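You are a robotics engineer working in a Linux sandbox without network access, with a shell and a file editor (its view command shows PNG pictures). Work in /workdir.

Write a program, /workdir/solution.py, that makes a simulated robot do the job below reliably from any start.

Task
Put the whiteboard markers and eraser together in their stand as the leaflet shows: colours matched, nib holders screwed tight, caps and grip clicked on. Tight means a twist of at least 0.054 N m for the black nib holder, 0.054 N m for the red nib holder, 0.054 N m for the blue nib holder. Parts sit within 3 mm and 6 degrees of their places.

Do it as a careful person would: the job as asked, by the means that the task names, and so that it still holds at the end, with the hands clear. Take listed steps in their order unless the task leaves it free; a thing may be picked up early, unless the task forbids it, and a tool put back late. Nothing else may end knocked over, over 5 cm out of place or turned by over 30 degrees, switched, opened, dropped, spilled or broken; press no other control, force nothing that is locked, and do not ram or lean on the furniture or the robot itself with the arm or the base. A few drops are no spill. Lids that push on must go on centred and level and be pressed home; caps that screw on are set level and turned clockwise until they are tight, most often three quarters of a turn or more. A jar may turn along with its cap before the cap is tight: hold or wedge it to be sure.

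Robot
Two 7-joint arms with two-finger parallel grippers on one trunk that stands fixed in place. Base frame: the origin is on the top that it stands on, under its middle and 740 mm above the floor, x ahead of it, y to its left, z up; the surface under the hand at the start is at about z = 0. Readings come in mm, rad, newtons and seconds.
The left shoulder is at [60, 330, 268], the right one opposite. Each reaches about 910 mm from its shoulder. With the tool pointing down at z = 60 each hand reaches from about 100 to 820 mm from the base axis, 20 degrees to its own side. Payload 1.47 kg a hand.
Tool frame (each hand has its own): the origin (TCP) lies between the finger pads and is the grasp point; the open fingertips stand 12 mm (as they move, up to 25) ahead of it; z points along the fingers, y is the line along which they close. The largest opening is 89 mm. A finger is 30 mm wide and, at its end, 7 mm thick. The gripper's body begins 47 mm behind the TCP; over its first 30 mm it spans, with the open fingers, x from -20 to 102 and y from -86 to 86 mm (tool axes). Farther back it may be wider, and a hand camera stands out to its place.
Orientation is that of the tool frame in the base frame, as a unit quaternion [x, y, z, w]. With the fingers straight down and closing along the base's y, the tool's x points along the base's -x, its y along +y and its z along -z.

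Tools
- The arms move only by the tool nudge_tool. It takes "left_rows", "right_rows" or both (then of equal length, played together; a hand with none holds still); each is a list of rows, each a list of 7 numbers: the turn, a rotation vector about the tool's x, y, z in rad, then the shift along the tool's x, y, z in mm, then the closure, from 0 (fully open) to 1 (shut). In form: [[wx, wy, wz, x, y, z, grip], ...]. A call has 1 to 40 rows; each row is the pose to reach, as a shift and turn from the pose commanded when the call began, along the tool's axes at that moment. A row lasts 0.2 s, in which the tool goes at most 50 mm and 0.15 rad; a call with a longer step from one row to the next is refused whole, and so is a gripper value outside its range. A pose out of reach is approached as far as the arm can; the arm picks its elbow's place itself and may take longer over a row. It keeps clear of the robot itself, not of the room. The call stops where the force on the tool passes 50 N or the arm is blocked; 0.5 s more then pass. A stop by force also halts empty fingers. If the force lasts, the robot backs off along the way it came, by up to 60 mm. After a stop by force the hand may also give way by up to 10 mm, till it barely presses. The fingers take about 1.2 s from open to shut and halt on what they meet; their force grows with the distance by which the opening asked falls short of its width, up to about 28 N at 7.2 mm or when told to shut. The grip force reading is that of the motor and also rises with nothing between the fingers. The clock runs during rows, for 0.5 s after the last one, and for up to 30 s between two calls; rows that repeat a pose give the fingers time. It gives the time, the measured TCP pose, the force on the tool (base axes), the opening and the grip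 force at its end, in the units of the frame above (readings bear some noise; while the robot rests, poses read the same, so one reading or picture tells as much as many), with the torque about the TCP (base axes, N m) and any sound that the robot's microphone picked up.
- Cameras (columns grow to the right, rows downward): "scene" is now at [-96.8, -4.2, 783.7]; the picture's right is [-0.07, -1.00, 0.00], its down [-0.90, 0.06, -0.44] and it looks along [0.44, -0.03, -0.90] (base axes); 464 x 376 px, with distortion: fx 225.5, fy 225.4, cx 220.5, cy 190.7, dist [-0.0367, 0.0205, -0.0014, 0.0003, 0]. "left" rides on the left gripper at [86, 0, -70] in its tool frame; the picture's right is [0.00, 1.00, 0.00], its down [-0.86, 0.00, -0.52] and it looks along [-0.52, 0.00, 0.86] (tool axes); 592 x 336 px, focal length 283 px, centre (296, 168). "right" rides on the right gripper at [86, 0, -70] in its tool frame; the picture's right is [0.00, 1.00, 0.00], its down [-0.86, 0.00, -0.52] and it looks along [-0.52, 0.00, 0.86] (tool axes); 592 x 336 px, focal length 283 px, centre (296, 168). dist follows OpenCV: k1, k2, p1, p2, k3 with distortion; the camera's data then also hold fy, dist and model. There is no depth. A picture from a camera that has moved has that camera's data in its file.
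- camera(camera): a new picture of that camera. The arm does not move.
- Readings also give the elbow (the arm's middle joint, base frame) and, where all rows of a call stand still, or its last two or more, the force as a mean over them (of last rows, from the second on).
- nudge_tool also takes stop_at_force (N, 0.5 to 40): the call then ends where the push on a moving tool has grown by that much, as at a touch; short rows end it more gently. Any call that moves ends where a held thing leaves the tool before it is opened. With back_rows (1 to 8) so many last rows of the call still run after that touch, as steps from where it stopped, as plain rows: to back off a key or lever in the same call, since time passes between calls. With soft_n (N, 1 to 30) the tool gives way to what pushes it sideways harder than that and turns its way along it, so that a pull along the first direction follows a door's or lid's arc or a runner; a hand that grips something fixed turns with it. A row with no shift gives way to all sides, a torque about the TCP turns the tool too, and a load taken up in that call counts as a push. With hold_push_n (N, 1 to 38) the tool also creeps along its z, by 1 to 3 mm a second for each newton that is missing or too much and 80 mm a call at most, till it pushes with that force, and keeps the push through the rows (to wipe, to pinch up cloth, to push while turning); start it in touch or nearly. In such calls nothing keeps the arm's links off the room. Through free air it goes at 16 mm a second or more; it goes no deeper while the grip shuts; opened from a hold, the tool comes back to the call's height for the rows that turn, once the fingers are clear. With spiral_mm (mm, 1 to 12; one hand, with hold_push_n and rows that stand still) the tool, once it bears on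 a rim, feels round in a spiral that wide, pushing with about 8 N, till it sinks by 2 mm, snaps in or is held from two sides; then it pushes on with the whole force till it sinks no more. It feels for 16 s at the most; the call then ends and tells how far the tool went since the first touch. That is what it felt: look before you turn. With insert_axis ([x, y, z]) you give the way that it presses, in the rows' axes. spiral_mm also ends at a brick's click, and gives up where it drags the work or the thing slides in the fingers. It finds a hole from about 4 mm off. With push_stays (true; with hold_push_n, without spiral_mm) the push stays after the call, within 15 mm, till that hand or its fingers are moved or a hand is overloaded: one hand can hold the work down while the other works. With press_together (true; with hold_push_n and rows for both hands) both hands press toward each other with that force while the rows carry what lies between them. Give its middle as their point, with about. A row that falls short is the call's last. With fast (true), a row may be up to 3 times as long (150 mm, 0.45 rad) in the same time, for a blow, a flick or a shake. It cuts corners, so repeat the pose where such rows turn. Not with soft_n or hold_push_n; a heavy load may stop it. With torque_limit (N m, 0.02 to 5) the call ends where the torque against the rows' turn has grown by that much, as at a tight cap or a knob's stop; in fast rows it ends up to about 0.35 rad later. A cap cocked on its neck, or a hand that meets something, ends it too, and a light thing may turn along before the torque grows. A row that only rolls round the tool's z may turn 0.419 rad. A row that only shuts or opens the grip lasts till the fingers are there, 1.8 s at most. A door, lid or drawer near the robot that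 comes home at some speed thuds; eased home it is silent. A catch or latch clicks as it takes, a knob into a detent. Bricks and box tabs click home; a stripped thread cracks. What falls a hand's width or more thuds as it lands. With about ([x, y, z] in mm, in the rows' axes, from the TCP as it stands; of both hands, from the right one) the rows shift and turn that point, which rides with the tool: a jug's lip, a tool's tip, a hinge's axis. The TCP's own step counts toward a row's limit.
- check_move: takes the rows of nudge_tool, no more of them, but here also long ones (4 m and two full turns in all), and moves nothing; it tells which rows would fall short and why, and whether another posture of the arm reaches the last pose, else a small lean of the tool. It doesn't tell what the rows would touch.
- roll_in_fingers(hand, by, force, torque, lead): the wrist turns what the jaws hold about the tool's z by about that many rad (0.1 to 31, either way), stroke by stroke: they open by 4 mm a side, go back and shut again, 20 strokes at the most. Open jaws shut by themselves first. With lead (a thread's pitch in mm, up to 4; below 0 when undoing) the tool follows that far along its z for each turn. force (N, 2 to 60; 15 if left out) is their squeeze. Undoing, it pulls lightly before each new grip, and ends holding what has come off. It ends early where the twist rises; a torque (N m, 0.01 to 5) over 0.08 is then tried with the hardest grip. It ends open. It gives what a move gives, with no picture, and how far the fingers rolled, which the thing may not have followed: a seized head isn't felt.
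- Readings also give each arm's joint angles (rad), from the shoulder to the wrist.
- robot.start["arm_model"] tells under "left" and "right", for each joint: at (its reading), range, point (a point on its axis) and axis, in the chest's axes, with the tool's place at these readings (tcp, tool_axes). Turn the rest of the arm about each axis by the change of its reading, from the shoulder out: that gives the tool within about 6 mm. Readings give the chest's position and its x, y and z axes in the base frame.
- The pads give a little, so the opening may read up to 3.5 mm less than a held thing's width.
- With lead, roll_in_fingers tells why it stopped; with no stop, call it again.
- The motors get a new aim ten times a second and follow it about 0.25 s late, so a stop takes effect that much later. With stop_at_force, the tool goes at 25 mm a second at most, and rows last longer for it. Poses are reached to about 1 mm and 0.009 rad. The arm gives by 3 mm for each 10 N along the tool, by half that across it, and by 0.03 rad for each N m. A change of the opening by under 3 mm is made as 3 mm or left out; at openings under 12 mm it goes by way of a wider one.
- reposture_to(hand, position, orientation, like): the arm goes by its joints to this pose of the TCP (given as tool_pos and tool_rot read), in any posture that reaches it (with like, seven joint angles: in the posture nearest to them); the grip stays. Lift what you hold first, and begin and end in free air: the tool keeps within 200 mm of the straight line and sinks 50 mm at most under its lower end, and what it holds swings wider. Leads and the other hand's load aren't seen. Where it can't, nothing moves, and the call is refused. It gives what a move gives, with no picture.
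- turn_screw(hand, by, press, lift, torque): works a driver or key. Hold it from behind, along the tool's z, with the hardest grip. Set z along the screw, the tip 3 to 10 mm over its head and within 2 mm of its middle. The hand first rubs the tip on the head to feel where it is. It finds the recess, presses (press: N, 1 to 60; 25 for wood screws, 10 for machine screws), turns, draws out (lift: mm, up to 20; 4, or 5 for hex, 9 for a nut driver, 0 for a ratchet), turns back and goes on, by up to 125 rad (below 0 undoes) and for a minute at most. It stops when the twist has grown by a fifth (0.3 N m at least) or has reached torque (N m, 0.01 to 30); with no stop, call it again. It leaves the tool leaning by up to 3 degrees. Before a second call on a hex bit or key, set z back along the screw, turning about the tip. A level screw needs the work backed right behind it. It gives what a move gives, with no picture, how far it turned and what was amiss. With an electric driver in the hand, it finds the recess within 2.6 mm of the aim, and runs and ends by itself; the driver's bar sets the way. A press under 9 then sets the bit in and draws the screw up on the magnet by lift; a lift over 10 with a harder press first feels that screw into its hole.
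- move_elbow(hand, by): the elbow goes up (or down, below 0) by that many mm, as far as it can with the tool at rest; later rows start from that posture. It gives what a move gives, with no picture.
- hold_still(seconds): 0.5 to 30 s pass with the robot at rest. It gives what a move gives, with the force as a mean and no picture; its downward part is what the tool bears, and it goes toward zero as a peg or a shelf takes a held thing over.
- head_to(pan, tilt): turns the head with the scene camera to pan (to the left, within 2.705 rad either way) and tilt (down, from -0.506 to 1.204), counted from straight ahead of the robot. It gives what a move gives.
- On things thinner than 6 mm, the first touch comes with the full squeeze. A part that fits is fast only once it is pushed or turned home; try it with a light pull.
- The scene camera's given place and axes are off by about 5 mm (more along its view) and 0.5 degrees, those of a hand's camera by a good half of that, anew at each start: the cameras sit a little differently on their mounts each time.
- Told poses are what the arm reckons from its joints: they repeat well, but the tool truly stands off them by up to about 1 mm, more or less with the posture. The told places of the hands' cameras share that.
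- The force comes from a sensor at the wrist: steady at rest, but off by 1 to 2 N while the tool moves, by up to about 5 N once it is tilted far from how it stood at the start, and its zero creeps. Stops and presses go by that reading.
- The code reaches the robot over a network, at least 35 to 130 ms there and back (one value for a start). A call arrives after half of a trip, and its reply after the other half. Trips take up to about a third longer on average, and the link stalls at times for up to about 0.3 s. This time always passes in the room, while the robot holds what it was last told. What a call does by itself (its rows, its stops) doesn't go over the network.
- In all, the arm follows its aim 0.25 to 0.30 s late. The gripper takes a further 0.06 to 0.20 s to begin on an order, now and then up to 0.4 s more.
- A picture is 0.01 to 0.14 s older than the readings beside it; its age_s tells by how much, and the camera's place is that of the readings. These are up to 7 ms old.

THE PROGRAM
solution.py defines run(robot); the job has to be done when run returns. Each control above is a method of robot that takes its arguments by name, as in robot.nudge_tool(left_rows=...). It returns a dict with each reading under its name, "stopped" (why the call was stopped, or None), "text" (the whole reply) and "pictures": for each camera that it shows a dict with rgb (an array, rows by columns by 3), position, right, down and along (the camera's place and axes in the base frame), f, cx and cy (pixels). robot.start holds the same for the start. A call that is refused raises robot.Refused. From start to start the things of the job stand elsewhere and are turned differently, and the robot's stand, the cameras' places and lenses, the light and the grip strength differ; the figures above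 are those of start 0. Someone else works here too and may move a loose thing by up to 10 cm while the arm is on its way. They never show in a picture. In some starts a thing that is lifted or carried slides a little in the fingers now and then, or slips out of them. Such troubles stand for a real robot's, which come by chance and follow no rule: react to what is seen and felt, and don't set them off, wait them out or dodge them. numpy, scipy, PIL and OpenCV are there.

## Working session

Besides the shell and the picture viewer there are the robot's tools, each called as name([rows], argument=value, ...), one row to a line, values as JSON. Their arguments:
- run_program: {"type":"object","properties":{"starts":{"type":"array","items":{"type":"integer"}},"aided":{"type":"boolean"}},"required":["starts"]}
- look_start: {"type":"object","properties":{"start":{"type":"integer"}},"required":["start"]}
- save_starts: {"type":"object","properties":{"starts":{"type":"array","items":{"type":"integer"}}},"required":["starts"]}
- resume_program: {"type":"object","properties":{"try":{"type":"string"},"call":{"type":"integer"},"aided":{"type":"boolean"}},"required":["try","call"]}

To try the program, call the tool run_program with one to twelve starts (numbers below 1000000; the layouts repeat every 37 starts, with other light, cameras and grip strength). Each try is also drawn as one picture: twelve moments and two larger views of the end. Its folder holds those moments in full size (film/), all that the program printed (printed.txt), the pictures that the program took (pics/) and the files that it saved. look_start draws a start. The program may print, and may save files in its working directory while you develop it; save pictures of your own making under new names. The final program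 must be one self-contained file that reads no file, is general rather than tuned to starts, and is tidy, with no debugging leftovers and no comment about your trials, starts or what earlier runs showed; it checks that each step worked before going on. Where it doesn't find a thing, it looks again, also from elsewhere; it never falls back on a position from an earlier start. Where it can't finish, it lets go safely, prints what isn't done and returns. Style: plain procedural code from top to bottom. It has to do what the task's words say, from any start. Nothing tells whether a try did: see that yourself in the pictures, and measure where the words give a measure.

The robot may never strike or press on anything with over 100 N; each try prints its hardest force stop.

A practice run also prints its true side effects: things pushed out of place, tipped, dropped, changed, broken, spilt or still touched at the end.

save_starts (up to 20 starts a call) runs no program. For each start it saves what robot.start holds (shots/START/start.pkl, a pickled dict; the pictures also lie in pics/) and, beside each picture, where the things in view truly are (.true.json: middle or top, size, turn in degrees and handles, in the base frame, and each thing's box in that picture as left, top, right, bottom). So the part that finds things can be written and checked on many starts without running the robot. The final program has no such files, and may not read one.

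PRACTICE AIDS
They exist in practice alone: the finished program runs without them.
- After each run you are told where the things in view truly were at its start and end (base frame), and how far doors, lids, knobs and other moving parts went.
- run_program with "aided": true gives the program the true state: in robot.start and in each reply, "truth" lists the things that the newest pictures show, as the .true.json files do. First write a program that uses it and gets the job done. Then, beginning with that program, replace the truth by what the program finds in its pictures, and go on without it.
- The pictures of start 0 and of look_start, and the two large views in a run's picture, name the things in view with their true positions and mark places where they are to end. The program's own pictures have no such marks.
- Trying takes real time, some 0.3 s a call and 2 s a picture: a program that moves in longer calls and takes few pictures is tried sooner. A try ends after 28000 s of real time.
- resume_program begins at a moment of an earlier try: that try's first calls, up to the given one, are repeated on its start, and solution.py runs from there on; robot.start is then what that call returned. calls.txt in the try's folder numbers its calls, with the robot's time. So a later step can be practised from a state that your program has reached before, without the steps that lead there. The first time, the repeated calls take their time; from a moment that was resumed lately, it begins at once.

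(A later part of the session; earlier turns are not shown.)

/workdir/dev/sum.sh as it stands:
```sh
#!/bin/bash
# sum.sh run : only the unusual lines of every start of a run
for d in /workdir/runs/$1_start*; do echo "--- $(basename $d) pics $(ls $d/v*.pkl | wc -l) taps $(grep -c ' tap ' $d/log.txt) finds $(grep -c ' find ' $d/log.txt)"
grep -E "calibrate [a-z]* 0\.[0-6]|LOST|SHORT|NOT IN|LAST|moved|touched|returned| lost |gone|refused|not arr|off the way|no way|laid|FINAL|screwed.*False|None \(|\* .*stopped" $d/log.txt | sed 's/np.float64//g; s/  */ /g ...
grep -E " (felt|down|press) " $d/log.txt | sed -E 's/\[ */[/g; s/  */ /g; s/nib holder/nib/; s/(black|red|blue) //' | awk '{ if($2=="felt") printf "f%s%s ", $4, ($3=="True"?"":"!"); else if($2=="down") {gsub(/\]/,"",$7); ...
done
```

run_program(starts=[740,744,745,746,749,753,762,766,767,768,769,771], aided=true)

```text
start 740: the program ran to its end; ended at 1008 s after 691 calls; force stops 0; side effects: none; picture: runs/057_start740/film.png
truly, at the start (base frame, mm): marker stand middle [263.0, 112.0, 18.0], turned -89.0 degrees; black marker barrel middle [381.0, 279.0, 48.0], turned -75.0 degrees; black ink cartridge middle [449.0, 240.0, 49.0], turned -75.0 degrees; red marker barrel middle [394.0, 226.0, 48.0], turned -75.0 degrees; red ink cartridge middle [421.0, 347.0, 49.0], turned -75.0 degrees; blue marker barrel middle [367.0, 332.0, 48.0], turned -75.0 degrees; blue ink cartridge middle [435.0, 293.0, 49.0], turned -75.0 degrees; felt pad middle [129.0, -101.0, 9.0], turned 80.0 degrees; black nib holder middle [146.0, -236.0, 9.0], turned 98.0 degrees; black marker cap middle [279.0, -305.0, 11.0], turned 8.0 degrees; red nib holder middle [446.0, -70.0, 9.0], turned -115.0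 degrees; red marker cap middle [318.0, -255.0, 11.0], turned -162.0 degrees; blue nib holder middle [360.0, 122.0, 9.0], turned -158.0 degrees; blue marker cap middle [349.0, -135.0, 11.0], turned -74.0 degrees; eraser grip middle [451.0, 40.0, 10.0], turned 69.0 degrees; refill rack middle [408.0, 286.0, 15.0], turned -75.0 degrees
truly, at the end (base frame, mm): marker stand middle [264.0, 111.0, 18.0], turned -89.0 degrees; black marker barrel middle [269.0, 232.0, 51.0], turned 119.0 degrees; red marker barrel middle [270.0, 174.0, 51.0], turned 136.0 degrees; blue marker barrel middle [271.0, 116.0, 51.0], turned 76.0 degrees; felt pad middle [266.0, 24.0, 40.0], turned 91.0 degrees; black marker cap middle [269.0, 232.0, 123.0], turned 30.0 degrees; red nib holder middle [270.0, 174.0, 110.0], turned 151.0 degrees; red marker cap middle [270.0, 174.0, 123.0], turned -29.0 degrees; blue nib holder middle [271.0, 116.0, 110.0], turned -120.0 degrees; blue marker cap middle [271.0, 116.0, 123.0], turned -37.0 degrees; eraser grip middle [266.0, 24.0, 55.0], turned 91.0 degrees
The markers and the eraser are together in their stand.

start 744: the program ran to its end; ended at 1184 s after 735 calls; force stops 0; side effects: none; picture: runs/057_start744/film.png
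truly, at the start (base frame, mm): marker stand middle [253.0, 36.0, 18.0], turned -91.0 degrees; black marker barrel middle [322.0, 360.0, 48.0], turned -71.0 degrees; black ink cartridge middle [393.0, 326.0, 49.0], turned -71.0 degrees; red marker barrel middle [340.0, 308.0, 48.0], turned -71.0 degrees; red ink cartridge middle [357.0, 430.0, 49.0], turned -71.0 degrees; blue marker barrel middle [304.0, 412.0, 48.0], turned -71.0 degrees; blue ink cartridge middle [375.0, 378.0, 49.0], turned -71.0 degrees; felt pad middle [400.0, 117.0, 9.0], turned -107.0 degrees; black nib holder middle [324.0, -378.0, 9.0], turned -129.0 degrees; black marker cap middle [216.0, -227.0, 11.0], turned 140.0 degrees; red nib holder middle [118.0, 57.0, 9.0], turned 119.0 degrees; red marker cap middle [373.0, -147.0, 11.0], turned -116.0 degrees; blue nib holder middle [444.0, -212.0, 9.0], turned 147.0 degrees; blue marker cap middle [93.0, -114.0, 11.0], turned 102.0 degrees; eraser grip middle [301.0, -227.0, 10.0], turned -79.0 degrees; leaflet middle [640.0, 23.0, 133.0], turned -97.0 degrees
truly, at the end (base frame, mm): marker stand middle [250.0, 31.0, 18.0], turned -91.0 degrees; black marker barrel middle [262.0, 150.0, 51.0], turned 97.0 degrees; red marker barrel middle [260.0, 92.0, 51.0], turned 70.0 degrees; blue marker barrel middle [259.0, 34.0, 51.0], turned 44.0 degrees; felt pad middle [247.0, -57.0, 40.0], turned 88.0 degrees; black marker cap middle [262.0, 150.0, 123.0], turned 30.0 degrees; red marker cap middle [260.0, 92.0, 123.0], turned -32.0 degrees; blue nib holder middle [259.0, 34.0, 110.0], turned 163.0 degrees; blue marker cap middle [259.0, 34.0, 123.0], turned 32.0 degrees; eraser grip middle [247.0, -57.0, 55.0], turned -92.0 degrees
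The markers and the eraser are together in their stand.

start 745: the program ran to its end; ended at 1086 s after 691 calls; force stops 0; side effects: none; picture: runs/057_start745/film.png
truly, at the start (base frame, mm): marker stand middle [166.0, 21.0, 18.0], turned 64.0 degrees; black marker barrel middle [374.0, 229.0, 48.0], turned -86.0 degrees; black ink cartridge middle [434.0, 178.0, 49.0], turned -86.0 degrees; red marker barrel middle [378.0, 174.0, 48.0], turned -86.0 degrees; red ink cartridge middle [426.0, 288.0, 49.0], turned -86.0 degrees; blue marker barrel middle [370.0, 284.0, 48.0], turned -86.0 degrees; blue ink cartridge middle [430.0, 233.0, 49.0], turned -86.0 degrees; felt pad middle [331.0, -21.0, 9.0], turned 79.0 degrees; black nib holder middle [328.0, -121.0, 9.0], turned -152.0 degrees; black marker cap middle [235.0, -174.0, 11.0], turned -160.0 degrees; red nib holder middle [410.0, 85.0, 9.0], turned 120.0 degrees; red marker cap middle [362.0, -292.0, 11.0], turned 135.0 degrees; blue nib holder middle [254.0, -328.0, 9.0], turned -148.0 degrees; blue marker cap middle [298.0, -229.0, 11.0], turned 43.0 degrees; eraser grip middle [477.0, -219.0, 10.0], turned 22.0 degrees; refill rack middle [402.0, 231.0, 15.0], turned -86.0 degrees
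truly, at the end (base frame, mm): marker stand middle [165.0, 21.0, 18.0], turned 64.0 degrees; black marker barrel middle [105.0, -83.0, 51.0], turned 48.0 degrees; red marker barrel middle [130.0, -31.0, 51.0], turned 73.0 degrees; blue marker barrel middle [156.0, 21.0, 51.0], turned 105.0 degrees; felt pad middle [204.0, 100.0, 40.0], turned 64.0 degrees; black marker cap middle [105.0, -83.0, 123.0], turned 7.0 degrees; red nib holder middle [130.0, -31.0, 110.0], turned 166.0 degrees; red marker cap middle [130.0, -31.0, 123.0], turned 9.0 degrees; blue nib holder middle [156.0, 21.0, 110.0], turned -140.0 degrees; blue marker cap middle [156.0, 21.0, 123.0], turned 8.0 degrees; eraser grip middle [204.0, 100.0, 55.0], turned 64.0 degrees
The markers and the eraser are together in their stand.

start 746: the program ran to its end; ended at 1083 s after 733 calls; force stops 0; side effects: none; picture: runs/057_start746/film.png
truly, at the start (base frame, mm): marker stand middle [248.0, 180.0, 18.0], turned -175.0 degrees; black marker barrel middle [250.0, 345.0, 48.0], turned -57.0 degrees; black ink cartridge middle [326.0, 329.0, 49.0], turned -57.0 degrees; red marker barrel middle [279.0, 298.0, 48.0], turned -57.0 degrees; blue ink cartridge middle [297.0, 375.0, 49.0], turned -57.0 degrees; felt pad middle [131.0, -97.0, 9.0], turned -11.0 degrees; black nib holder middle [114.0, -4.0, 9.0], turned -180.0 degrees; black marker cap middle [249.0, -22.0, 11.0], turned 72.0 degrees; red nib holder middle [252.0, -163.0, 9.0], turned -59.0 degrees; red marker cap middle [185.0, 21.0, 11.0], turned 22.0 degrees; blue nib holder middle [259.0, -310.0, 9.0], turned 162.0 degrees; blue marker cap middle [229.0, -241.0, 11.0], turned -90.0 degrees; eraser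 grip middle [472.0, -144.0, 10.0], turned -57.0 degrees; refill rack middle [273.0, 360.0, 15.0], turned -57.0 degrees; leaflet middle [569.0, 166.0, 133.0], turned -97.0 degrees
truly, at the end (base frame, mm): marker stand middle [248.0, 179.0, 18.0], turned -175.0 degrees; black marker barrel middle [368.0, 180.0, 51.0], turned 159.0 degrees; red marker barrel middle [310.0, 176.0, 51.0], turned 119.0 degrees; blue marker barrel middle [253.0, 171.0, 51.0], turned 109.0 degrees; felt pad middle [159.0, 171.0, 40.0], turned 5.0 degrees; black nib holder middle [368.0, 180.0, 110.0], turned -72.0 degrees; black marker cap middle [368.0, 180.0, 123.0], turned -118.0 degrees; red nib holder middle [310.0, 176.0, 110.0], turned 29.0 degrees; red marker cap middle [310.0, 176.0, 123.0], turned -106.0 degrees; blue nib holder middle [253.0, 171.0, 110.0], turned 103.0 degrees; blue marker cap middle [253.0, 171.0, 123.0], turned -120.0 degrees; eraser grip middle [159.0, 171.0, 55.0], turned 5.0 degrees
The markers and the eraser are together in their stand.

start 749: the program ran to its end; ended at 1222 s after 759 calls; force stops 0; side effects: none; picture: runs/057_start749/film.png
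truly, at the start (base frame, mm): marker stand middle [278.0, 74.0, 18.0], turned -94.0 degrees; black marker barrel middle [229.0, 339.0, 48.0], turned -86.0 degrees; black ink cartridge middle [289.0, 288.0, 49.0], turned -86.0 degrees; red marker barrel middle [233.0, 284.0, 48.0], turned -86.0 degrees; red ink cartridge middle [281.0, 398.0, 49.0], turned -86.0 degrees; blue marker barrel middle [226.0, 394.0, 48.0], turned -86.0 degrees; blue ink cartridge middle [285.0, 343.0, 49.0], turned -86.0 degrees; felt pad middle [398.0, 186.0, 9.0], turned 5.0 degrees; black nib holder middle [112.0, -105.0, 9.0], turned 94.0 degrees; black marker cap middle [312.0, -197.0, 11.0], turned 72.0 degrees; red nib holder middle [276.0, -148.0, 9.0], turned -152.0 degrees; red marker cap middle [253.0, -357.0, 11.0], turned 24.0 degrees; blue nib holder middle [396.0, 42.0, 9.0], turned 91.0 degrees; blue marker cap middle [309.0, -269.0, 11.0], turned -161.0 degrees; eraser grip middle [385.0, -180.0, 10.0], turned -69.0 degrees; leaflet middle [610.0, 150.0, 133.0], turned -102.0 degrees
truly, at the end (base frame, mm): marker stand middle [278.0, 74.0, 18.0], turned -94.0 degrees; black marker barrel middle [294.0, 193.0, 51.0], turned 45.0 degrees; red marker barrel middle [290.0, 135.0, 51.0], turned 130.0 degrees; blue marker barrel middle [287.0, 78.0, 51.0], turned 179.0 degrees; felt pad middle [272.0, -13.0, 40.0], turned -94.0 degrees; black marker cap middle [294.0, 193.0, 123.0], turned 7.0 degrees; red marker cap middle [290.0, 135.0, 123.0], turned -2.0 degrees; blue nib holder middle [287.0, 78.0, 110.0], turned 47.0 degrees; blue marker cap middle [287.0, 78.0, 123.0], turned -33.0 degrees; eraser grip middle [272.0, -13.0, 55.0], turned -94.0 degrees
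The markers and the eraser are together in their stand.

start 753: the program ran to its end; ended at 1251 s after 821 calls; force stops 0; side effects: none; picture: runs/057_start753/film.png
truly, at the start (base frame, mm): marker stand middle [329.0, -253.0, 18.0], turned 101.0 degrees; black marker barrel middle [154.0, -68.0, 48.0], turned -82.0 degrees; black ink cartridge middle [217.0, -115.0, 49.0], turned -82.0 degrees; red marker barrel middle [161.0, -122.0, 48.0], turned -82.0 degrees; red ink cartridge middle [202.0, -6.0, 49.0], turned -82.0 degrees; blue marker barrel middle [146.0, -13.0, 48.0], turned -82.0 degrees; blue ink cartridge middle [209.0, -60.0, 49.0], turned -82.0 degrees; felt pad middle [431.0, -550.0, 9.0], turned -4.0 degrees; black nib holder middle [209.0, -497.0, 9.0], turned -159.0 degrees; black marker cap middle [463.0, -444.0, 11.0], turned -163.0 degrees; red nib holder middle [32.0, -569.0, 9.0], turned -48.0 degrees; red marker cap middle [142.0, -214.0, 11.0], turned 55.0 degrees; blue nib holder middle [185.0, -322.0, 9.0], turned 164.0 degrees; eraser grip middle [306.0, -491.0, 10.0], turned 153.0 degrees; leaflet middle [529.0, -79.0, 133.0], turned -85.0 degrees; refill rack middle [181.0, -64.0, 15.0], turned -82.0 degrees
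truly, at the end (base frame, mm): marker stand middle [324.0, -251.0, 18.0], turned 99.0 degrees; black marker barrel middle [335.0, -371.0, 51.0], turned 59.0 degrees; red marker barrel middle [326.0, -314.0, 51.0], turned -180.0 degrees; blue marker barrel middle [316.0, -256.0, 51.0], turned 128.0 degrees; felt pad middle [310.0, -164.0, 40.0], turned -81.0 degrees; black marker cap middle [335.0, -371.0, 123.0], turned -94.0 degrees; red marker cap middle [326.0, -314.0, 123.0], turned -73.0 degrees; blue nib holder middle [316.0, -256.0, 110.0], turned 22.0 degrees; blue marker cap middle [316.0, -256.0, 123.0], turned 80.0 degrees; eraser grip middle [310.0, -164.0, 55.0], turned -81.0 degrees
The markers and the eraser are together in their stand.

start 762: the program ran to its end; ended at 1181 s after 742 calls; force stops 0; side effects: none; picture: runs/057_start762/film.png
truly, at the start (base frame, mm): marker stand middle [227.0, 92.0, 18.0], turned -87.0 degrees; black marker barrel middle [300.0, 403.0, 48.0], turned -92.0 degrees; black ink cartridge middle [354.0, 346.0, 49.0], turned -92.0 degrees; red marker barrel middle [298.0, 348.0, 48.0], turned -92.0 degrees; red ink cartridge middle [358.0, 455.0, 49.0], turned -92.0 degrees; blue marker barrel middle [302.0, 458.0, 48.0], turned -92.0 degrees; blue ink cartridge middle [356.0, 400.0, 49.0], turned -92.0 degrees; felt pad middle [393.0, -83.0, 9.0], turned -97.0 degrees; black nib holder middle [278.0, -146.0, 9.0], turned -47.0 degrees; black marker cap middle [239.0, -357.0, 11.0], turned -61.0 degrees; red nib holder middle [309.0, 36.0, 9.0], turned 72.0 degrees; red marker cap middle [149.0, -116.0, 11.0], turned -161.0 degrees; blue nib holder middle [18.0, -148.0, 9.0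], turned 45.0 degrees; blue marker cap middle [102.0, 107.0, 11.0], turned -40.0 degrees; eraser grip middle [359.0, -227.0, 10.0], turned 107.0 degrees; refill rack middle [328.0, 402.0, 15.0], turned -92.0 degrees
truly, at the end (base frame, mm): marker stand middle [227.0, 90.0, 18.0], turned -87.0 degrees; black marker barrel middle [227.0, 211.0, 51.0], turned 81.0 degrees; red marker barrel middle [231.0, 153.0, 51.0], turned 74.0 degrees; blue marker barrel middle [234.0, 95.0, 51.0], turned 28.0 degrees; felt pad middle [231.0, 2.0, 40.0], turned -87.0 degrees; black marker cap middle [227.0, 211.0, 123.0], turned -1.0 degrees; red nib holder middle [231.0, 153.0, 110.0], turned 177.0 degrees; red marker cap middle [231.0, 153.0, 123.0], turned 31.0 degrees; blue nib holder middle [234.0, 95.0, 110.0], turned 151.0 degrees; blue marker cap middle [234.0, 95.0, 123.0], turned -27.0 degrees; eraser grip middle [231.0, 2.0, 55.0], turned 93.0 degrees
The markers and the eraser are together in their stand.

start 766: the program ran to its end; ended at 1141 s after 725 calls; force stops 0; side effects: none; picture: runs/057_start766/film.png
truly, at the start (base frame, mm): marker stand middle [407.0, -31.0, 18.0], turned -94.0 degrees; black marker barrel middle [165.0, 74.0, 48.0], turned -109.0 degrees; black ink cartridge middle [201.0, 3.0, 49.0], turned -109.0 degrees; red marker barrel middle [148.0, 21.0, 48.0], turned -109.0 degrees; red ink cartridge middle [236.0, 108.0, 49.0], turned -109.0 degrees; blue marker barrel middle [183.0, 126.0, 48.0], turned -109.0 degrees; blue ink cartridge middle [218.0, 55.0, 49.0], turned -109.0 degrees; felt pad middle [221.0, -275.0, 9.0], turned -65.0 degrees; black nib holder middle [384.0, -650.0, 9.0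], turned 54.0 degrees; black marker cap middle [266.0, -408.0, 11.0], turned -174.0 degrees; red nib holder middle [269.0, -140.0, 9.0], turned 92.0 degrees; red marker cap middle [349.0, -306.0, 11.0], turned 173.0 degrees; blue nib holder middle [333.0, -377.0, 9.0], turned -41.0 degrees; blue marker cap middle [116.0, -464.0, 11.0], turned -47.0 degrees; eraser grip middle [315.0, -512.0, 10.0], turned -165.0 degrees; leaflet middle [631.0, -294.0, 133.0], turned -78.0 degrees
truly, at the end (base frame, mm): marker stand middle [408.0, -31.0, 18.0], turned -94.0 degrees; black marker barrel middle [424.0, 89.0, 51.0], turned 82.0 degrees; red marker barrel middle [420.0, 31.0, 51.0], turned 59.0 degrees; blue marker barrel middle [416.0, -27.0, 51.0], turned 37.0 degrees; felt pad middle [401.0, -119.0, 40.0], turned -94.0 degrees; black marker cap middle [424.0, 89.0, 123.0], turned -80.0 degrees; red nib holder middle [420.0, 31.0, 110.0], turned 46.0 degrees; red marker cap middle [420.0, 31.0, 123.0], turned 132.0 degrees; blue nib holder middle [416.0, -27.0, 110.0], turned 129.0 degrees; blue marker cap middle [416.0, -27.0, 123.0], turned -140.0 degrees; eraser grip middle [401.0, -119.0, 55.0], turned 86.0 degrees
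The markers and the eraser are together in their stand.

start 767: the program ran to its end; ended at 1203 s after 749 calls; force stops 0; side effects: none; picture: runs/057_start767/film.png
truly, at the start (base frame, mm): marker stand middle [275.0, 50.0, 18.0], turned -90.0 degrees; black marker barrel middle [249.0, 372.0, 48.0], turned -63.0 degrees; black ink cartridge middle [324.0, 348.0, 49.0], turned -63.0 degrees; red marker barrel middle [274.0, 323.0, 48.0], turned -63.0 degrees; red ink cartridge middle [274.0, 446.0, 49.0], turned -63.0 degrees; blue marker barrel middle [224.0, 421.0, 48.0], turned -63.0 degrees; blue ink cartridge middle [299.0, 397.0, 49.0], turned -63.0 degrees; felt pad middle [470.0, -99.0, 9.0], turned -165.0 degrees; black nib holder middle [160.0, 83.0, 9.0], turned -36.0 degrees; black marker cap middle [268.0, -142.0, 11.0], turned -105.0 degrees; red nib holder middle [372.0, 7.0, 9.0], turned 164.0 degrees; red marker cap middle [584.0, -88.0, 11.0], turned 41.0 degrees; blue nib holder middle [217.0, -236.0, 9.0], turned 166.0 degrees; blue marker cap middle [121.0, -171.0, 11.0], turned -3.0 degrees; eraser grip middle [402.0, -243.0, 10.0], turned -41.0 degrees; leaflet middle [594.0, 188.0, 133.0], turned -90.0 degrees
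truly, at the end (base frame, mm): marker stand middle [271.0, 40.0, 18.0], turned -90.0 degrees; black marker barrel middle [279.0, 160.0, 51.0], turned 146.0 degrees; red marker barrel middle [279.0, 102.0, 51.0], turned 123.0 degrees; blue marker barrel middle [279.0, 44.0, 51.0], turned -147.0 degrees; felt pad middle [270.0, -48.0, 40.0], turned 90.0 degrees; black marker cap middle [279.0, 160.0, 123.0], turned 51.0 degrees; red marker cap middle [279.0, 102.0, 123.0], turned -178.0 degrees; blue nib holder middle [279.0, 44.0, 110.0], turned -147.0 degrees; blue marker cap middle [279.0, 44.0, 123.0], turned -151.0 degrees; eraser grip middle [270.0, -48.0, 55.0], turned -90.0 degrees
The markers and the eraser are together in their stand.

start 768: the program ran to its end; ended at 1226 s after 768 calls; force stops 0; side effects: none; picture: runs/057_start768/film.png
truly, at the start (base frame, mm): marker stand middle [279.0, -55.0, 18.0], turned 91.0 degrees; black marker barrel middle [277.0, 310.0, 48.0], turned -79.0 degrees; black ink cartridge middle [343.0, 267.0, 49.0], turned -79.0 degrees; red marker barrel middle [288.0, 256.0, 48.0], turned -79.0 degrees; red ink cartridge middle [321.0, 375.0, 49.0], turned -79.0 degrees; blue marker barrel middle [266.0, 364.0, 48.0], turned -79.0 degrees; blue ink cartridge middle [332.0, 321.0, 49.0], turned -79.0 degrees; felt pad middle [388.0, 153.0, 9.0], turned -79.0 degrees; black nib holder middle [339.0, -291.0, 9.0], turned 39.0 degrees; black marker cap middle [363.0, -225.0, 11.0], turned -124.0 degrees; red nib holder middle [156.0, -115.0, 9.0], turned 36.0 degrees; red marker cap middle [218.0, -430.0, 11.0], turned 79.0 degrees; blue nib holder middle [180.0, -15.0, 9.0], turned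 -122.0 degrees; blue marker cap middle [354.0, -107.0, 11.0], turned -146.0 degrees; eraser grip middle [517.0, -227.0, 10.0], turned 64.0 degrees; refill rack middle [304.0, 316.0, 15.0], turned -79.0 degrees
truly, at the end (base frame, mm): marker stand middle [279.0, -55.0, 18.0], turned 91.0 degrees; black marker barrel middle [273.0, -175.0, 51.0], turned -104.0 degrees; red marker barrel middle [272.0, -117.0, 51.0], turned 58.0 degrees; blue marker barrel middle [271.0, -59.0, 51.0], turned 16.0 degrees; felt pad middle [278.0, 33.0, 40.0], turned 91.0 degrees; black marker cap middle [273.0, -175.0, 123.0], turned -52.0 degrees; red marker cap middle [272.0, -117.0, 123.0], turned 144.0 degrees; blue nib holder middle [271.0, -59.0, 110.0], turned -138.0 degrees; blue marker cap middle [271.0, -59.0, 123.0], turned -169.0 degrees; eraser grip middle [278.0, 33.0, 55.0], turned 91.0 degrees
The markers and the eraser are together in their stand.

start 769: the program ran to its end; ended at 1068 s after 686 calls; force stops 0; side effects: none; picture: runs/057_start769/film.png
truly, at the start (base frame, mm): marker stand middle [367.0, 284.0, 18.0], turned 168.0 degrees; black marker barrel middle [665.0, 171.0, 48.0], turned -167.0 degrees; black ink cartridge middle [624.0, 105.0, 49.0], turned -167.0 degrees; red marker barrel middle [612.0, 159.0, 48.0], turned -167.0 degrees; red ink cartridge middle [731.0, 129.0, 49.0], turned -167.0 degrees; blue marker barrel middle [719.0, 184.0, 48.0], turned -167.0 degrees; blue ink cartridge middle [678.0, 117.0, 49.0], turned -167.0 degrees; felt pad middle [443.0, 46.0, 9.0], turned -81.0 degrees; black nib holder middle [249.0, -103.0, 9.0], turned -72.0 degrees; black marker cap middle [342.0,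 -61.0, 11.0], turned 3.0 degrees; red nib holder middle [592.0, -20.0, 9.0], turned 108.0 degrees; red marker cap middle [382.0, -127.0, 11.0], turned -5.0 degrees; blue nib holder middle [191.0, 101.0, 9.0], turned 11.0 degrees; blue marker cap middle [484.0, 135.0, 11.0], turned -3.0 degrees; eraser grip middle [193.0, -206.0, 10.0], turned 140.0 degrees; leaflet middle [620.0, -269.0, 133.0], turned -176.0 degrees
truly, at the end (base frame, mm): marker stand middle [367.0, 284.0, 18.0], turned 168.0 degrees; black marker barrel middle [482.0, 251.0, 51.0], turned 35.0 degrees; red marker barrel middle [426.0, 264.0, 51.0], turned 17.0 degrees; blue marker barrel middle [369.0, 276.0, 51.0], turned 17.0 degrees; felt pad middle [281.0, 302.0, 40.0], turned -12.0 degrees; black nib holder middle [482.0, 251.0, 110.0], turned 136.0 degrees; black marker cap middle [482.0, 251.0, 123.0], turned -102.0 degrees; red nib holder middle [426.0, 264.0, 110.0], turned 109.0 degrees; red marker cap middle [426.0, 264.0, 123.0], turned 99.0 degrees; blue nib holder middle [369.0, 276.0, 110.0], turned 80.0 degrees; blue marker cap middle [369.0, 276.0, 123.0], turned -72.0 degrees; eraser grip middle [281.0, 302.0, 55.0], turned -12.0 degrees; leaflet middle [620.0, -269.0, 133.0], turned -176.0 degrees
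The markers and the eraser are together in their stand.

start 771: the program ran to its end; ended at 1150 s after 750 calls; force stops 0; side effects: none; picture: runs/057_start771/film.png
truly, at the start (base frame, mm): marker stand middle [275.0, 62.0, 18.0], turned 2.0 degrees; black marker barrel middle [320.0, 213.0, 48.0], turned -52.0 degrees; black ink cartridge middle [398.0, 204.0, 49.0], turned -52.0 degrees; red marker barrel middle [354.0, 169.0, 48.0], turned -52.0 degrees; red ink cartridge middle [331.0, 290.0, 49.0], turned -52.0 degrees; blue marker barrel middle [286.0, 256.0, 48.0], turned -52.0 degrees; blue ink cartridge middle [364.0, 247.0, 49.0], turned -52.0 degrees; felt pad middle [473.0, -41.0, 9.0], turned -94.0 degrees; black marker cap middle [237.0, -332.0, 11.0], turned 128.0 degrees; red nib holder middle [274.0, -135.0, 9.0], turned -134.0 degrees; red marker cap middle [495.0, -356.0, 11.0], turned -101.0 degrees; blue nib holder middle [399.0, -251.0, 9.0], turned 8.0 degrees; blue marker cap middle [340.0, -98.0, 11.0], turned 53.0 degrees; eraser grip middle [349.0, -472.0, 10.0], turned -78.0 degrees; refill rack middle [342.0, 230.0, 15.0], turned -52.0 degrees; leaflet middle [628.0, 29.0, 133.0], turned -95.0 degrees
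truly, at the end (base frame, mm): marker stand middle [275.0, 59.0, 18.0], turned 3.0 degrees; black marker barrel middle [155.0, 61.0, 51.0], turned 158.0 degrees; red marker barrel middle [213.0, 64.0, 51.0], turned 137.0 degrees; blue marker barrel middle [270.0, 67.0, 51.0], turned 156.0 degrees; black nib holder middle [155.0, 61.0, 110.0], turned -160.0 degrees; black marker cap middle [155.0, 61.0, 123.0], turned 154.0 degrees; red nib holder middle [213.0, 64.0, 110.0], turned -131.0 degrees; red marker cap middle [213.0, 64.0, 123.0], turned 3.0 degrees; blue nib holder middle [270.0, 67.0, 110.0], turned -179.0 degrees; blue marker cap middle [270.0, 67.0, 123.0], turned 19.0 degrees; eraser grip middle [362.0, 63.0, 55.0], turned -177.0 degrees
The markers and the eraser are together in their stand.
```

```bash
cd /workdir; N=40 W=110 dev/sum.sh 057 2>&1 | grep -v "sank and bears" | cut -c1-230 | head -120; grep -h -B3 "screwed" runs/057_start74[04]/log.txt | grep -E "hard|screwed" | sed 's/np.float64//g; s/  */ /g' | cut -c1-200 | head -12
```

```text
--- 057_start740 pics 57 taps 35 finds 2
1007.6 FINAL ('', 12)
bar28 bar-1 bar27 bar-0 bar26 bar-1 car-0 car-0 car-0 f1.0 nib1 nib-0 f0.7 nib0 f-0.3 nib1 nib-0 cap14 cap-3 P1 cap1 P2 cap0 P2 f0.2 pad4 pad-0 f-0.3 gri-0 P2 
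--- 057_start744 pics 71 taps 23 finds 9
 327.3 laid black nib holder [368.7 8. 14.79]
 343.4 * reposture_to stopped (right hand): the held thing left the tool []
 343.4 LOST black nib holder [363. 10.8 101.3]
 343.4 off the way right stopped (right hand): the held thing left the tool [ 0.23 0.31 0.43 2.2 0.95 1. -0.69
 353.4 plan black nib holder None (0.0, (0.4), (0.64))
 378.8 laid pad [380. -10. 0.]
1005.0 *  (left hand): the held thing left the tool []
1005.0 LOST blue cap [ 93.1 -117.8 99.8]
1011.4 plan blue cap None (0.6, (0.32), (0.82))
1036.1 laid blue cap [378.03 92.11 10.5 ]
1184.2 FINAL ('', 12)
bar8 bar24 bar0 bar23 bar-0 car0 car0 car70 car-0 f0.8 nib-0 f2.3 nib-0 f1.1 nib2 nib0 cap-1 P1 cap0 P1 cap-0 P1 f0.4 pad0 f-0.4 gri-0 P1 
--- 057_start745 pics 63 taps 24 finds 7
 593.8 laid blue nib holder [244.83 275.12 14.79]
 622.7 refused reposture_to it found no way there; nothing moved
 622.7 off the way left None [-0.69 0.52 1.34 2.39 0.53 1.34 -2.34] [-0.94 -0.04 1.18 2.54 0.63 1.41 -1.16]
1085.7 FINAL ('', 11)
bar0 bar28 bar0 bar28 bar1 car-1 car1 car70 car-1 f-0.1 nib1 nib-0 f-0.9 nib-0 f-1.0 nib-0 cap0 P1 cap-1 P1 cap-2 P1 f0.1 pad0 f1.0 gri-0 P1 
--- 057_start746 pics 62 taps 32 finds 7
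 23.2 gone black nib holder [252.78 -2.66 14.79]
 59.7 gone blue nib holder [ 228.67 -224.15 14.79]
 273.0 plan black nib holder None (0.75, (0.23), (0.26))
 297.5 laid black nib holder [339.85 57.59 14.79]
 987.7 refused reposture_to it found no way there; nothing moved
 987.7 off the way right None [-0.02 -0.52 1.04 2.48 -1.51 -0.24 -0.37] [-0.39 -0.63 1.32 2.58 -2.34 -0.92 0.4
 990.0 refused reposture_to it found no way there; nothing moved
 990.0 off the way right None [ 0.02 -0.3 1.11 2.18 -1.19 0.21 -0.7 ] [-0.19 -0.47 1.21 2.38 -1.76 -0.36 -0.11
1082.6 FINAL ('', 12)
bar1 bar27 bar1 bar29 bar0 car-0 car0 car66 car0 f0.3 nib2 nib-0 f-0.9 nib-0 f2.4 nib1 nib-1 cap-1 P1 cap1 P2 cap1 P1 f0.8 pad4 pad-0 f5.2 gri-0 P2 
--- 057_start749 pics 72 taps 28 finds 8
 246.0 * reposture_to stopped (right hand): the held thing left the tool ['heard: thud']
 246.0 LOST black nib holder [150.2 74.8 113.4]
 246.0 off the way right stopped (right hand): the held thing left the tool [0.91 0.24 0.31 2.16 0.1 1.35 0.24
 251.9 plan black nib holder None (0.0, (0.51), (0.52))
 276.5 moved black nib holder [87.14 -6.99 14.79] [ 94.77 -12.98 14.79]
 276.5 plan black nib holder None (0.72, (0.61), (0.61))
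 283.4 plan black nib holder None (1.35, (0.33), (0.33))
 288.9 moved black nib holder [86.07 -6.08 14.79] [93.46 -4.8 14.79]
 288.9 plan black nib holder None (1.47, (0.4), (0.4))
 311.9 plan black nib holder None (0.6, (0.4), (0.4))
 363.7 laid black nib holder [ 479.07 -186.32 14.79]
 854.7 gone black cap [ 307.34 -214.51 10.5 ]
 978.1 laid red cap [ 217.9 -191.87 10.5 ]
1221.4 FINAL ('', 12)
bar24 bar1 bar24 bar-0 bar0 car0 car65 car0 car-0 f1.4 nib-0 f1.2 nib-0 f-0.6 nib1 nib0 cap0 P1 cap-1 P1 cap-1 P1 f-0.2 pad0 f0.6 gri-0 P1 
--- 057_start753 pics 74 taps 23 finds 13
 366.1 laid black nib holder [334.03 -25.96 14.79]
 631.8 plan blue nib holder None (0.0, (0.92), (0.84))
 674.1 laid blue nib holder [312.79 -29.99 14.79]
 877.4 plan red cap None (0.0, (0.36), (0.63))
 916.8 laid red cap [334.74 -20.34 10.5 ]
 973.3 plan blue cap None (0.0, (0.44), (0.69))
1009.4 laid blue cap [182. 110.25 10.5 ]
1097.3 touched pad [ 0.49 -0.24 5.33] [-0.1 0.8 1.4]
1098.1 SHORT pad [ 0.39 -0.14 6.33]
1107.8 gone pad [ 429.71 -550.46 -0. ]
1123.6 refused reposture_to it found no way there; nothing moved
1123.6 off the way right None [ 1.31 -0.16 -1.22 2.29 0.04 1.2 0.69] [ 0.88 0.47 -1.57 2.41 0.65 0.85 2.05]
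1127.0 refused reposture_to it found no way there; nothing moved
1127.0 off the way right None [ 1.17 -0.13 -1.37 2.16 0.09 1.53 1.03] [ 1.06 0.25 -1.62 2.07 0.35 1.46 1.56]
1250.9 FINAL ('', 10)
bar27 bar0 bar27 bar-0 bar-0 car0 car-0 car-1 f-0.1 nib1 nib-1 f-0.9 nib-0 f2.9 nib0 cap-1 P1 cap-1 P1 cap-1 P1 f0.1 pad0 f0.7 gri-0 P1 
--- 057_start762 pics 65 taps 37 finds 8
1180.4 FINAL ('', 12)
bar-0 bar27 bar0 bar27 bar0 car-1 car-0 car-0 f0.2 nib7 nib1 nib0 f0.3 nib-1 f0.1 nib-0 cap1 P1 cap-0 P1 cap-1 P1 f0.4 pad4 pad0 f0.1 gri0 P1 
--- 057_start766 pics 68 taps 27 finds 9
 916.2 plan blue cap None (0.6, (0.4), (0.85))
 940.1 laid blue cap [ 157.95 -128.69 10.5 ]
1140.7 FINAL ('', 12)
bar24 bar0 bar0 bar0 car0 car71 car0 car-1 f2.7 nib2 nib0 f0.6 nib-0 f2.2 nib0 cap1 P1 cap2 P1 cap0 P1 f0.2 pad-0 f-0.8 gri1 gri-0 P1 
--- 057_start767 pics 65 taps 47 finds 8
 480.5 plan red nib holder None (0.2, (0.46), (0.81))
 510.1 laid red nib holder [368.69 247.99 14.79]
 762.3 off the way right None [-2.22 -0. 0.7 1.31 -0.01 1.7 -0.94] [-1.49 -0.01 -0.03 1.31 -0.01 1.69 -0.94]
1202.9 FINAL ('', 11)
bar28 bar1 bar0 bar28 bar0 car66 car-0 car-0 car-0 f-2.7 nib1 nib-0 f-1.8 nib1 f1.0 nib0 cap17 cap-0 P0 cap-1 P0 cap-1 P1 f-0.6 pad0 f-0.1 gri-0 P1 
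--- 057_start768 pics 68 taps 45 finds 11
 474.5 plan red nib holder None (0.0, (0.29), (0.74))
 501.2 laid red nib holder [ 142.69 -151.08 14.79]
 945.7 refused reposture_to it found no way there; nothing moved
 945.7 off the way right None [ 0.85 -0.07 -0.89 2.22 0.06 1.84 1.03] [ 0.95 0.3 -1.66 2.13 0.35 2.02 0.69]
1073.3 * reposture_to stopped (left hand): the held thing left the tool ['heard: thud']
1073.3 LOST pad [374.7 122.9 122. ]
1073.3 off the way left stopped (left hand): the held thing left the tool [-0.14 -0.33 0.85 2.54 0.37 0.8 0.54
1225.5 FINAL ('', 10)
bar29 bar1 bar-0 bar27 bar0 car-0 car-1 car-0 f3.6 nib2 nib0 f3.1 nib-0 f1.4 nib2 nib0 cap2 P1 cap0 P1 cap-0 P1 f0.5 pad5 pad-0 f-0.4 gri2 gri-0 P1 
--- 057_start769 pics 64 taps 23 finds 55
 0.0 calibrate left 0.56 [1.51 2.79 0.24]
 671.3 * reposture_to stopped (left hand): the held thing left the tool []
 671.3 LOST black cap [431.9 97.5 158.9]
 671.3 off the way left stopped (left hand): the held thing left the tool [ 0.99 -0.19 -0.5 2.43 -0.21 0.74 -1
 815.8 plan black cap None (0.0, (0.5), (0.55))
 855.4 laid black cap [302.2 -7.35 10.5 ]
 988.9 refused reposture_to it found no way there; nothing moved
 988.9 off the way left None [ 1.33 -0.22 -0.51 2.01 1.73 -0.66 0.58] [ 1.16 0.11 -0.07 1.94 0.75 0.1 0.68]
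 988.9 refused reposture_to it found no way there; nothing moved
 988.9 off the way left None [ 1.32 -0.1 -0.39 1.98 1.4 -0.4 0.64] [ 1.16 0.11 -0.07 1.94 0.75 0.1 0.68]
 990.4 refused reposture_to it found no way there; nothing moved
 990.4 off the way left None [ 1.2 -0.28 -0.33 2.11 1.49 -0.55 0.63] [ 1.06 -0.09 -0.09 2.03 1.08 -0.21 0.7 ]
1067.7 FINAL ('', 13)
bar24 bar0 bar-1 bar25 bar-3 car-1 car0 car-0 f-0.1 nib-0 f2.3 nib0 f0.7 nib0 cap-0 P1 cap-2 P1 cap-3 P1 f0.8 pad4 pad-0 f-0.1 gri-0 P1 
--- 057_start771 pics 79 taps 39 finds 30
1070.6 touched grip [ 0.68 -0.02 5.13] [ 0.3 -0.2 2.1]
1071.4 SHORT grip [ 0.08 -0.22 6.13]
1079.3 gone grip [ 347.42 -472.18 0. ]
1079.3 moved grip [ 347.42 -472.18 0. ] [ 399.08 -418.87 0. ]
1149.4 FINAL ('', 12)
bar24 bar0 bar-0 bar-0 car0 car-1 car70 car-0 f-2.7 nib1 nib-0 f-0.0 nib0 f-0.9 nib-0 cap1 P1 cap-3 P1 cap-2 P1 f0.6 pad0 f0.2 gri-0 P1 
 403.2 screwed black nib holder True [('barrel', 119.0, [8.0, 94.0], 0), ('holder', -152.0, [88.0, 132.0], 0)]
 542.2 screwed red nib holder True [('barrel', 136.0, [8.0, 94.0], 0), ('holder', 151.0, [88.0, 132.0], 0)]
 699.5 screwed blue nib holder True [('barrel', 76.0, [8.0, 94.0], 0), ('holder', -120.0, [88.0, 132.0], 0)]
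 545.5 screwed black nib holder True [('barrel', 97.0, [8.0, 94.0], 0), ('holder', 5.0, [88.0, 132.0], 0)]
 696.6 screwed red nib holder True [('barrel', 70.0, [8.0, 94.0], 0), ('holder', 133.0, [88.0, 132.0], 0)]
 833.4 screwed blue nib holder True [('barrel', 44.0, [8.0, 94.0], 0), ('holder', 164.0, [88.0, 132.0], 0)]
```

```bash
cd /workdir; grep -n "" runs/057_start769/log.txt | awk -F: '$2+0>=660 && $2+0<=830' | grep -v "follow\|picture" | sed 's/np.float64//g; s/  */ /g' | cut -c1-150 | awk 'NR<14 || /=====|plan|noted black cap|laid/' | head -50; echo; grep -E "find|=====|noted black nib" runs/057_start771/log.txt | sed 's/np.float64//g; s/  */ /g' | cut -c1-110 | head -48; grep -E "hard" runs/057_start740/log.txt | sed 's/np.float64//g; s/  */ /g' | cut -c1-220 | head -8
```

```text
362: 661.1 hollow red cap -0.44 -0.84
363: 661.1 noted red cap ['[ 0.9 1.5 -0.5]'] r 196 oriented 
364: 661.1 tracked black cap 0.7722772277227723 0.9901960784313726
365: 661.1 hollow black cap -0.86 -0.77
366: 661.1 noted black cap ['[-2. 0.9 -0.5]'] r 153 oriented 
367: 667.4 gripped black cap left 20.8 [ 0.61 -0.17 0.09] [-0.4 0. 0.3]
368: 671.3 * reposture_to stopped (left hand): the held thing left the tool; the commanded pose is now the measured one []
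369: 671.3 hold black cap [ 56.9 44.41 107.86] 18 w 0.0 reposture_to
370: 671.3 LOST black cap [431.9 97.5 158.9]
371: 671.3 off the way left stopped (left hand): the held thing left the tool; the commanded pose is now the measured one [ 0.99 -0.19 -0.5 2.43 -0.21
372: 674.1 find 1 black cap spot [400. 75. 10.] doubt 1291
376: 685.5 find 1 black cap spot [575. 0. 10.] doubt 1140
380: 688.5 noted blue cap ['[ 0. -0.1 -0.5]'] r 291 oriented 
429: 688.5 ===== red cap
430: 688.5 plan red cap left (0.0, (0.5), (0.57))
440: 714.8 noted black cap ['[-0.4 0.8 -0.5]'] r 371 
444: 727.2 noted black cap ['[-0.6 0.7 -0.5]'] r 376 
458: 743.7 ===== blue cap
459: 743.7 plan blue cap right (0.0, (0.5), (0.55))
471: 789.5 noted black cap ['[-0.5 0.4 -0.5]'] r 362 
486: 808.1 ===== black cap
490: 815.8 noted black cap ['[-0.3 2.5 -0.5]'] r 196 oriented 
491: 815.8 plan black cap None (0.0, (0.5), (0.55))
496: 828.7 noted black cap ['[-0.4 0. -0.5]'] r 172 oriented 

 0.0 find 2 stand spot [325. 0. 10.] doubt 1741
 9.6 find 1 rack spot [275. 125. 10.] doubt 1483
 13.3 find 1 rack spot [400. 50. 10.] doubt 1320
 13.3 find 1 rack spot [200. 50. 10.] doubt 1309
 13.3 find 1 rack spot [ 275. -350. 10.] doubt 1294
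 25.5 find 1 rack spot [550. -25. 10.] doubt 1085
 25.5 find 1 rack spot [575. 150. 10.] doubt 1073
 25.5 find 1 rack spot [175. 375. 10.] doubt 1059
 34.4 find 1 rack spot [625. 350. 10.] doubt 917
 41.1 find 1 rack spot [ 675. -325. 10.] doubt 737
 52.8 find 1 rack spot [ 25. -250. 10.] doubt 589
 68.5 find 1 rack spot [ 25. 200. 10.] doubt 516
 88.2 find 1 rack spot [ 75. -600. 10.] doubt 482
 97.4 find 1 rack spot [ 625. -625. 10.] doubt 365
 102.4 find 1 rack spot [ 550. -100. 10.] doubt 273
 102.4 find 1 rack spot [475. 550. 10.] doubt 259
 114.7 find 1 rack spot [500. 50. 10.] doubt 211
 119.4 find 1 rack spot [100. 50. 10.] doubt 201
 121.5 find 1 rack spot [ 25. 375. 10.] doubt 193
 128.7 find 1 rack spot [575. 75. 10.] doubt 169
 128.7 find 1 rack spot [ 600. -175. 10.] doubt 162
 137.0 find 1 rack spot [ 0. -350. 10.] doubt 151
 137.0 find 1 rack spot [275. 50. 10.] doubt 146
 137.0 find 1 rack spot [ 50. 275. 10.] doubt 141
 146.8 find 8 black nib holder spot [350. -75. 10.] doubt 1668
 149.0 find 2 black nib holder spot [200. 150. 10.] doubt 1428
 152.2 find 2 black nib holder spot [ 100. -125. 10.] doubt 1301
 154.3 find 2 black nib holder spot [500. 325. 10.] doubt 1196
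 169.1 find 2 black nib holder spot [ 625. -250. 10.] doubt 959
 178.5 find 2 black nib holder spot [ 150. -450. 10.] doubt 752
 182.5 noted black nib holder ['[-2.8 0.6 0.1]'] r 416 
 182.5 ===== black barrel
 220.8 ===== red barrel
 247.9 ===== blue barrel
 275.1 ===== black cartridge
 305.2 ===== red cartridge
 338.7 ===== blue cartridge
 379.0 ===== black nib holder
 386.2 noted black nib holder ['[-3.3 -1.1 0.1]'] r 179 
 542.4 ===== red nib holder
 706.1 ===== blue nib holder
 838.4 ===== black cap
 896.0 ===== red cap
 944.8 ===== blue cap
1027.8 ===== pad
1058.7 ===== grip
 386.1 hard [ 0.99 -3.75 -3.87] [-0.7 4.4 32.1] [0.21, 0.04, 0.04] -0.01 [('barrel', -154.0, [7.0, 94.0], 2), ('holder', -62.0, [87.0, 132.0], 2)]
 389.2 hard [-0.01 -4.55 -3.67] [-1.1 5.5 31.8] [0.31, -0.05, 0.06] -0.01 [('barrel', -169.0, [7.0, 94.0], 2), ('holder', -80.0, [87.0, 132.0], 2)]
 389.9 hard [-0.11 -4.55 -3.67] [-1.1 5.7 29.9] [0.27, 0.06, 0.06] -0.01 [('barrel', 173.0, [7.0, 94.0], 2), ('holder', -98.0, [87.0, 132.0], 2)]
 392.2 hard [ 0.19 -5.05 -3.67] [-0.3 6.4 30.7] [0.35, 0.04, 0.07] -0.01 [('barrel', 155.0, [7.0, 95.0], 3), ('holder', -116.0, [87.0, 132.0], 3)]
 392.9 hard [-0.41 -5.25 -3.77] [-0.9 5.4 31.1] [0.22, 0.01, 0.06] -0.01 [('barrel', 137.0, [7.0, 95.0], 3), ('holder', -134.0, [87.0, 132.0], 3)]
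 394.5 hard [-0.21 -5.85 -3.47] [-0.1 6.7 31.9] [0.25, 0.09, 0.1] -0.01 [('barrel', 119.0, [7.0, 95.0], 3), ('holder', -152.0, [87.0, 133.0], 3)]
 530.4 hard [-0.03 -4. -3.47] [-0.7 5.5 30. ] [0.31, 0.09, 0.03] -0.02 [('barrel', -173.0, [7.0, 94.0], 2), ('holder', -155.0, [87.0, 132.0], 2)]
 531.9 hard [-0.43 -4.3 -3.47] [ 0.2 5.2 31.3] [0.26, -0.04, 0.06] -0.02 [('barrel', 172.0, [7.0, 94.0], 2), ('holder', -172.0, [87.0, 132.0], 2)]
```

```bash
cd /workdir; sed -n '372,388p;426,440p' runs/057_start769/log.txt | sed 's/np.float64//g; s/  */ /g' | cut -c1-150; echo; grep -E "search|picture|rack" runs/057_start771/log.txt | sed 's/np.float64//g; s/  */ /g' | cut -c1-130 | head -60
```

```text
 674.1 find 1 black cap spot [400. 75. 10.] doubt 1291
 685.5 picture 36 right
 685.5 follow stand [-0.59 0.92] -0.2 sup 0.99 agr 1.00 sight 0.32 r 278 steep 0.85
 685.5 follow rack [-0.15 0.44] -0.1 sup 1.00 agr 1.00 sight 0.43 r 402 steep 0.60
 685.5 find 1 black cap spot [575. 0. 10.] doubt 1140
 688.5 picture 37 right
 688.5 follow stand [-0. -0.5] -0.1 sup 0.94 agr 1.00 sight 0.07 r 390 steep 0.60
 688.5 follow rack [0.6 0.82] -0.0 sup 0.69 agr 0.72 sight 0.47 r 261 steep 0.93
 688.5 noted blue cap ['[ 0. -0.1 -0.5]'] r 291 oriented 
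 688.5 find 1 black cap spot [ 375. -150. 10.] doubt 1028
 688.5 find 1 black cap spot [600. 300. 10.] doubt 1014
 688.5 find 1 black cap spot [175. 200. 10.] doubt 999
 688.5 find 1 black cap spot [ 300. -175. 10.] doubt 991
 688.5 find 1 black cap spot [100. 175. 10.] doubt 980
 688.5 find 1 black cap spot [675. 275. 10.] doubt 968
 688.5 find 1 black cap spot [400. 325. 10.] doubt 960
 688.5 find 1 black cap spot [ 450. -175. 10.] doubt 951
 688.5 find 1 black cap spot [150. 100. 10.] doubt 630
 688.5 find 1 black cap spot [ 725. -100. 10.] doubt 625
 688.5 find 1 black cap spot [ 400. -350. 10.] doubt 616
 688.5 ===== red cap
 688.5 plan red cap left (0.0, (0.5), (0.57))
 700.3 picture 38 left
 700.3 follow rack [ 4.92 -1. ] 0.2 sup 0.22 agr 0.51 sight 0.99 r 488 steep 0.16
 700.3 hollow red cap -0.43 -0.77
 700.3 noted red cap ['[-1. 1.5 -0.5]'] r 153 oriented 
 706.7 gripped red cap left 20.8 [ 0.69 -0.06 0.19] [-0.8 -0.2 -0.2]
 714.8 picture 39 left
 714.8 follow stand [ 1.58 -0.41] 0.1 sup 0.99 agr 1.00 sight 0.39 r 259 steep 0.97
 714.8 follow rack [ 0.46 -2.08] 0.0 sup 1.00 agr 1.00 sight 0.99 r 385 steep 0.67
 714.8 noted blue cap ['[-0.6 1.1 -0.5]'] r 323 oriented 
 714.8 noted black cap ['[-0.4 0.8 -0.5]'] r 371 

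 9.6 picture 1 left
 9.6 search stand 0.93 [272. 64.] [array([0.99, 0.98, 0.95])]
 9.6 search rack 0.28 [484. -36.] []
 9.6 find 1 rack spot [275. 125. 10.] doubt 1483
 13.3 picture 2 left
 13.3 search rack 0.59 [344. 224.] []
 13.3 find 1 rack spot [400. 50. 10.] doubt 1320
 13.3 find 1 rack spot [200. 50. 10.] doubt 1309
 13.3 find 1 rack spot [ 275. -350. 10.] doubt 1294
 25.5 picture 3 right
 25.5 search rack 0.59 [344. 224.] []
 25.5 find 1 rack spot [550. -25. 10.] doubt 1085
 25.5 find 1 rack spot [575. 150. 10.] doubt 1073
 25.5 find 1 rack spot [175. 375. 10.] doubt 1059
 34.4 picture 4 left
 34.4 search rack 0.81 [344. 224.] []
 34.4 find 1 rack spot [625. 350. 10.] doubt 917
 41.1 picture 5 left
 41.1 search rack 0.81 [344. 224.] []
 41.1 find 1 rack spot [ 675. -325. 10.] doubt 737
 52.8 picture 6 right
 52.8 search rack 0.81 [344. 224.] []
 52.8 find 1 rack spot [ 25. -250. 10.] doubt 589
 68.5 picture 7 left
 68.5 search rack 0.50 [340. 232.] []
 68.5 find 1 rack spot [ 25. 200. 10.] doubt 516
 88.2 picture 8 right
 88.2 search rack 0.53 [344. 232.] []
 88.2 find 1 rack spot [ 75. -600. 10.] doubt 482
 97.4 picture 9 right
 97.4 search rack 0.35 [528. 48.] []
 97.4 find 1 rack spot [ 625. -625. 10.] doubt 365
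 102.4 picture 10 right
 102.4 search rack 0.31 [532. -56.] []
 102.4 find 1 rack spot [ 550. -100. 10.] doubt 273
 102.4 find 1 rack spot [475. 550. 10.] doubt 259
 114.7 picture 11 left
 114.7 search rack 0.33 [ 808. -568.] []
 114.7 find 1 rack spot [500. 50. 10.] doubt 211
 119.4 picture 12 left
 119.4 search rack 0.39 [528. -72.] []
 119.4 find 1 rack spot [100. 50. 10.] doubt 201
 121.5 picture 13 left
 121.5 search rack 0.39 [528. -72.] []
 121.5 find 1 rack spot [ 25. 375. 10.] doubt 193
 128.7 picture 14 left
 128.7 search rack 0.50 [344. 188.] []
 128.7 find 1 rack spot [575. 75. 10.] doubt 169
 128.7 find 1 rack spot [ 600. -175. 10.] doubt 162
 137.0 picture 15 right
 137.0 search rack 0.53 [340. 188.] []
 137.0 find 1 rack spot [ 0. -350. 10.] doubt 151
 137.0 find 1 rack spot [275. 50. 10.] doubt 146
 137.0 find 1 rack spot [ 50. 275. 10.] doubt 141
 142.0 picture 16 right
 142.0 search rack 0.85 [344. 232.] [array([0.75, 1. , 0.56])]
 146.8 picture 17 right
 146.8 follow rack [3.05 1.93] -0.0 sup 0.85 agr 0.97 sight 1.00 r 296 steep 0.98
 149.0 picture 18 right
 149.0 follow rack [-0.44 -0.9 ] 0.1 sup 0.84 agr 0.74 sight 0.57 r 527 steep 0.57
```

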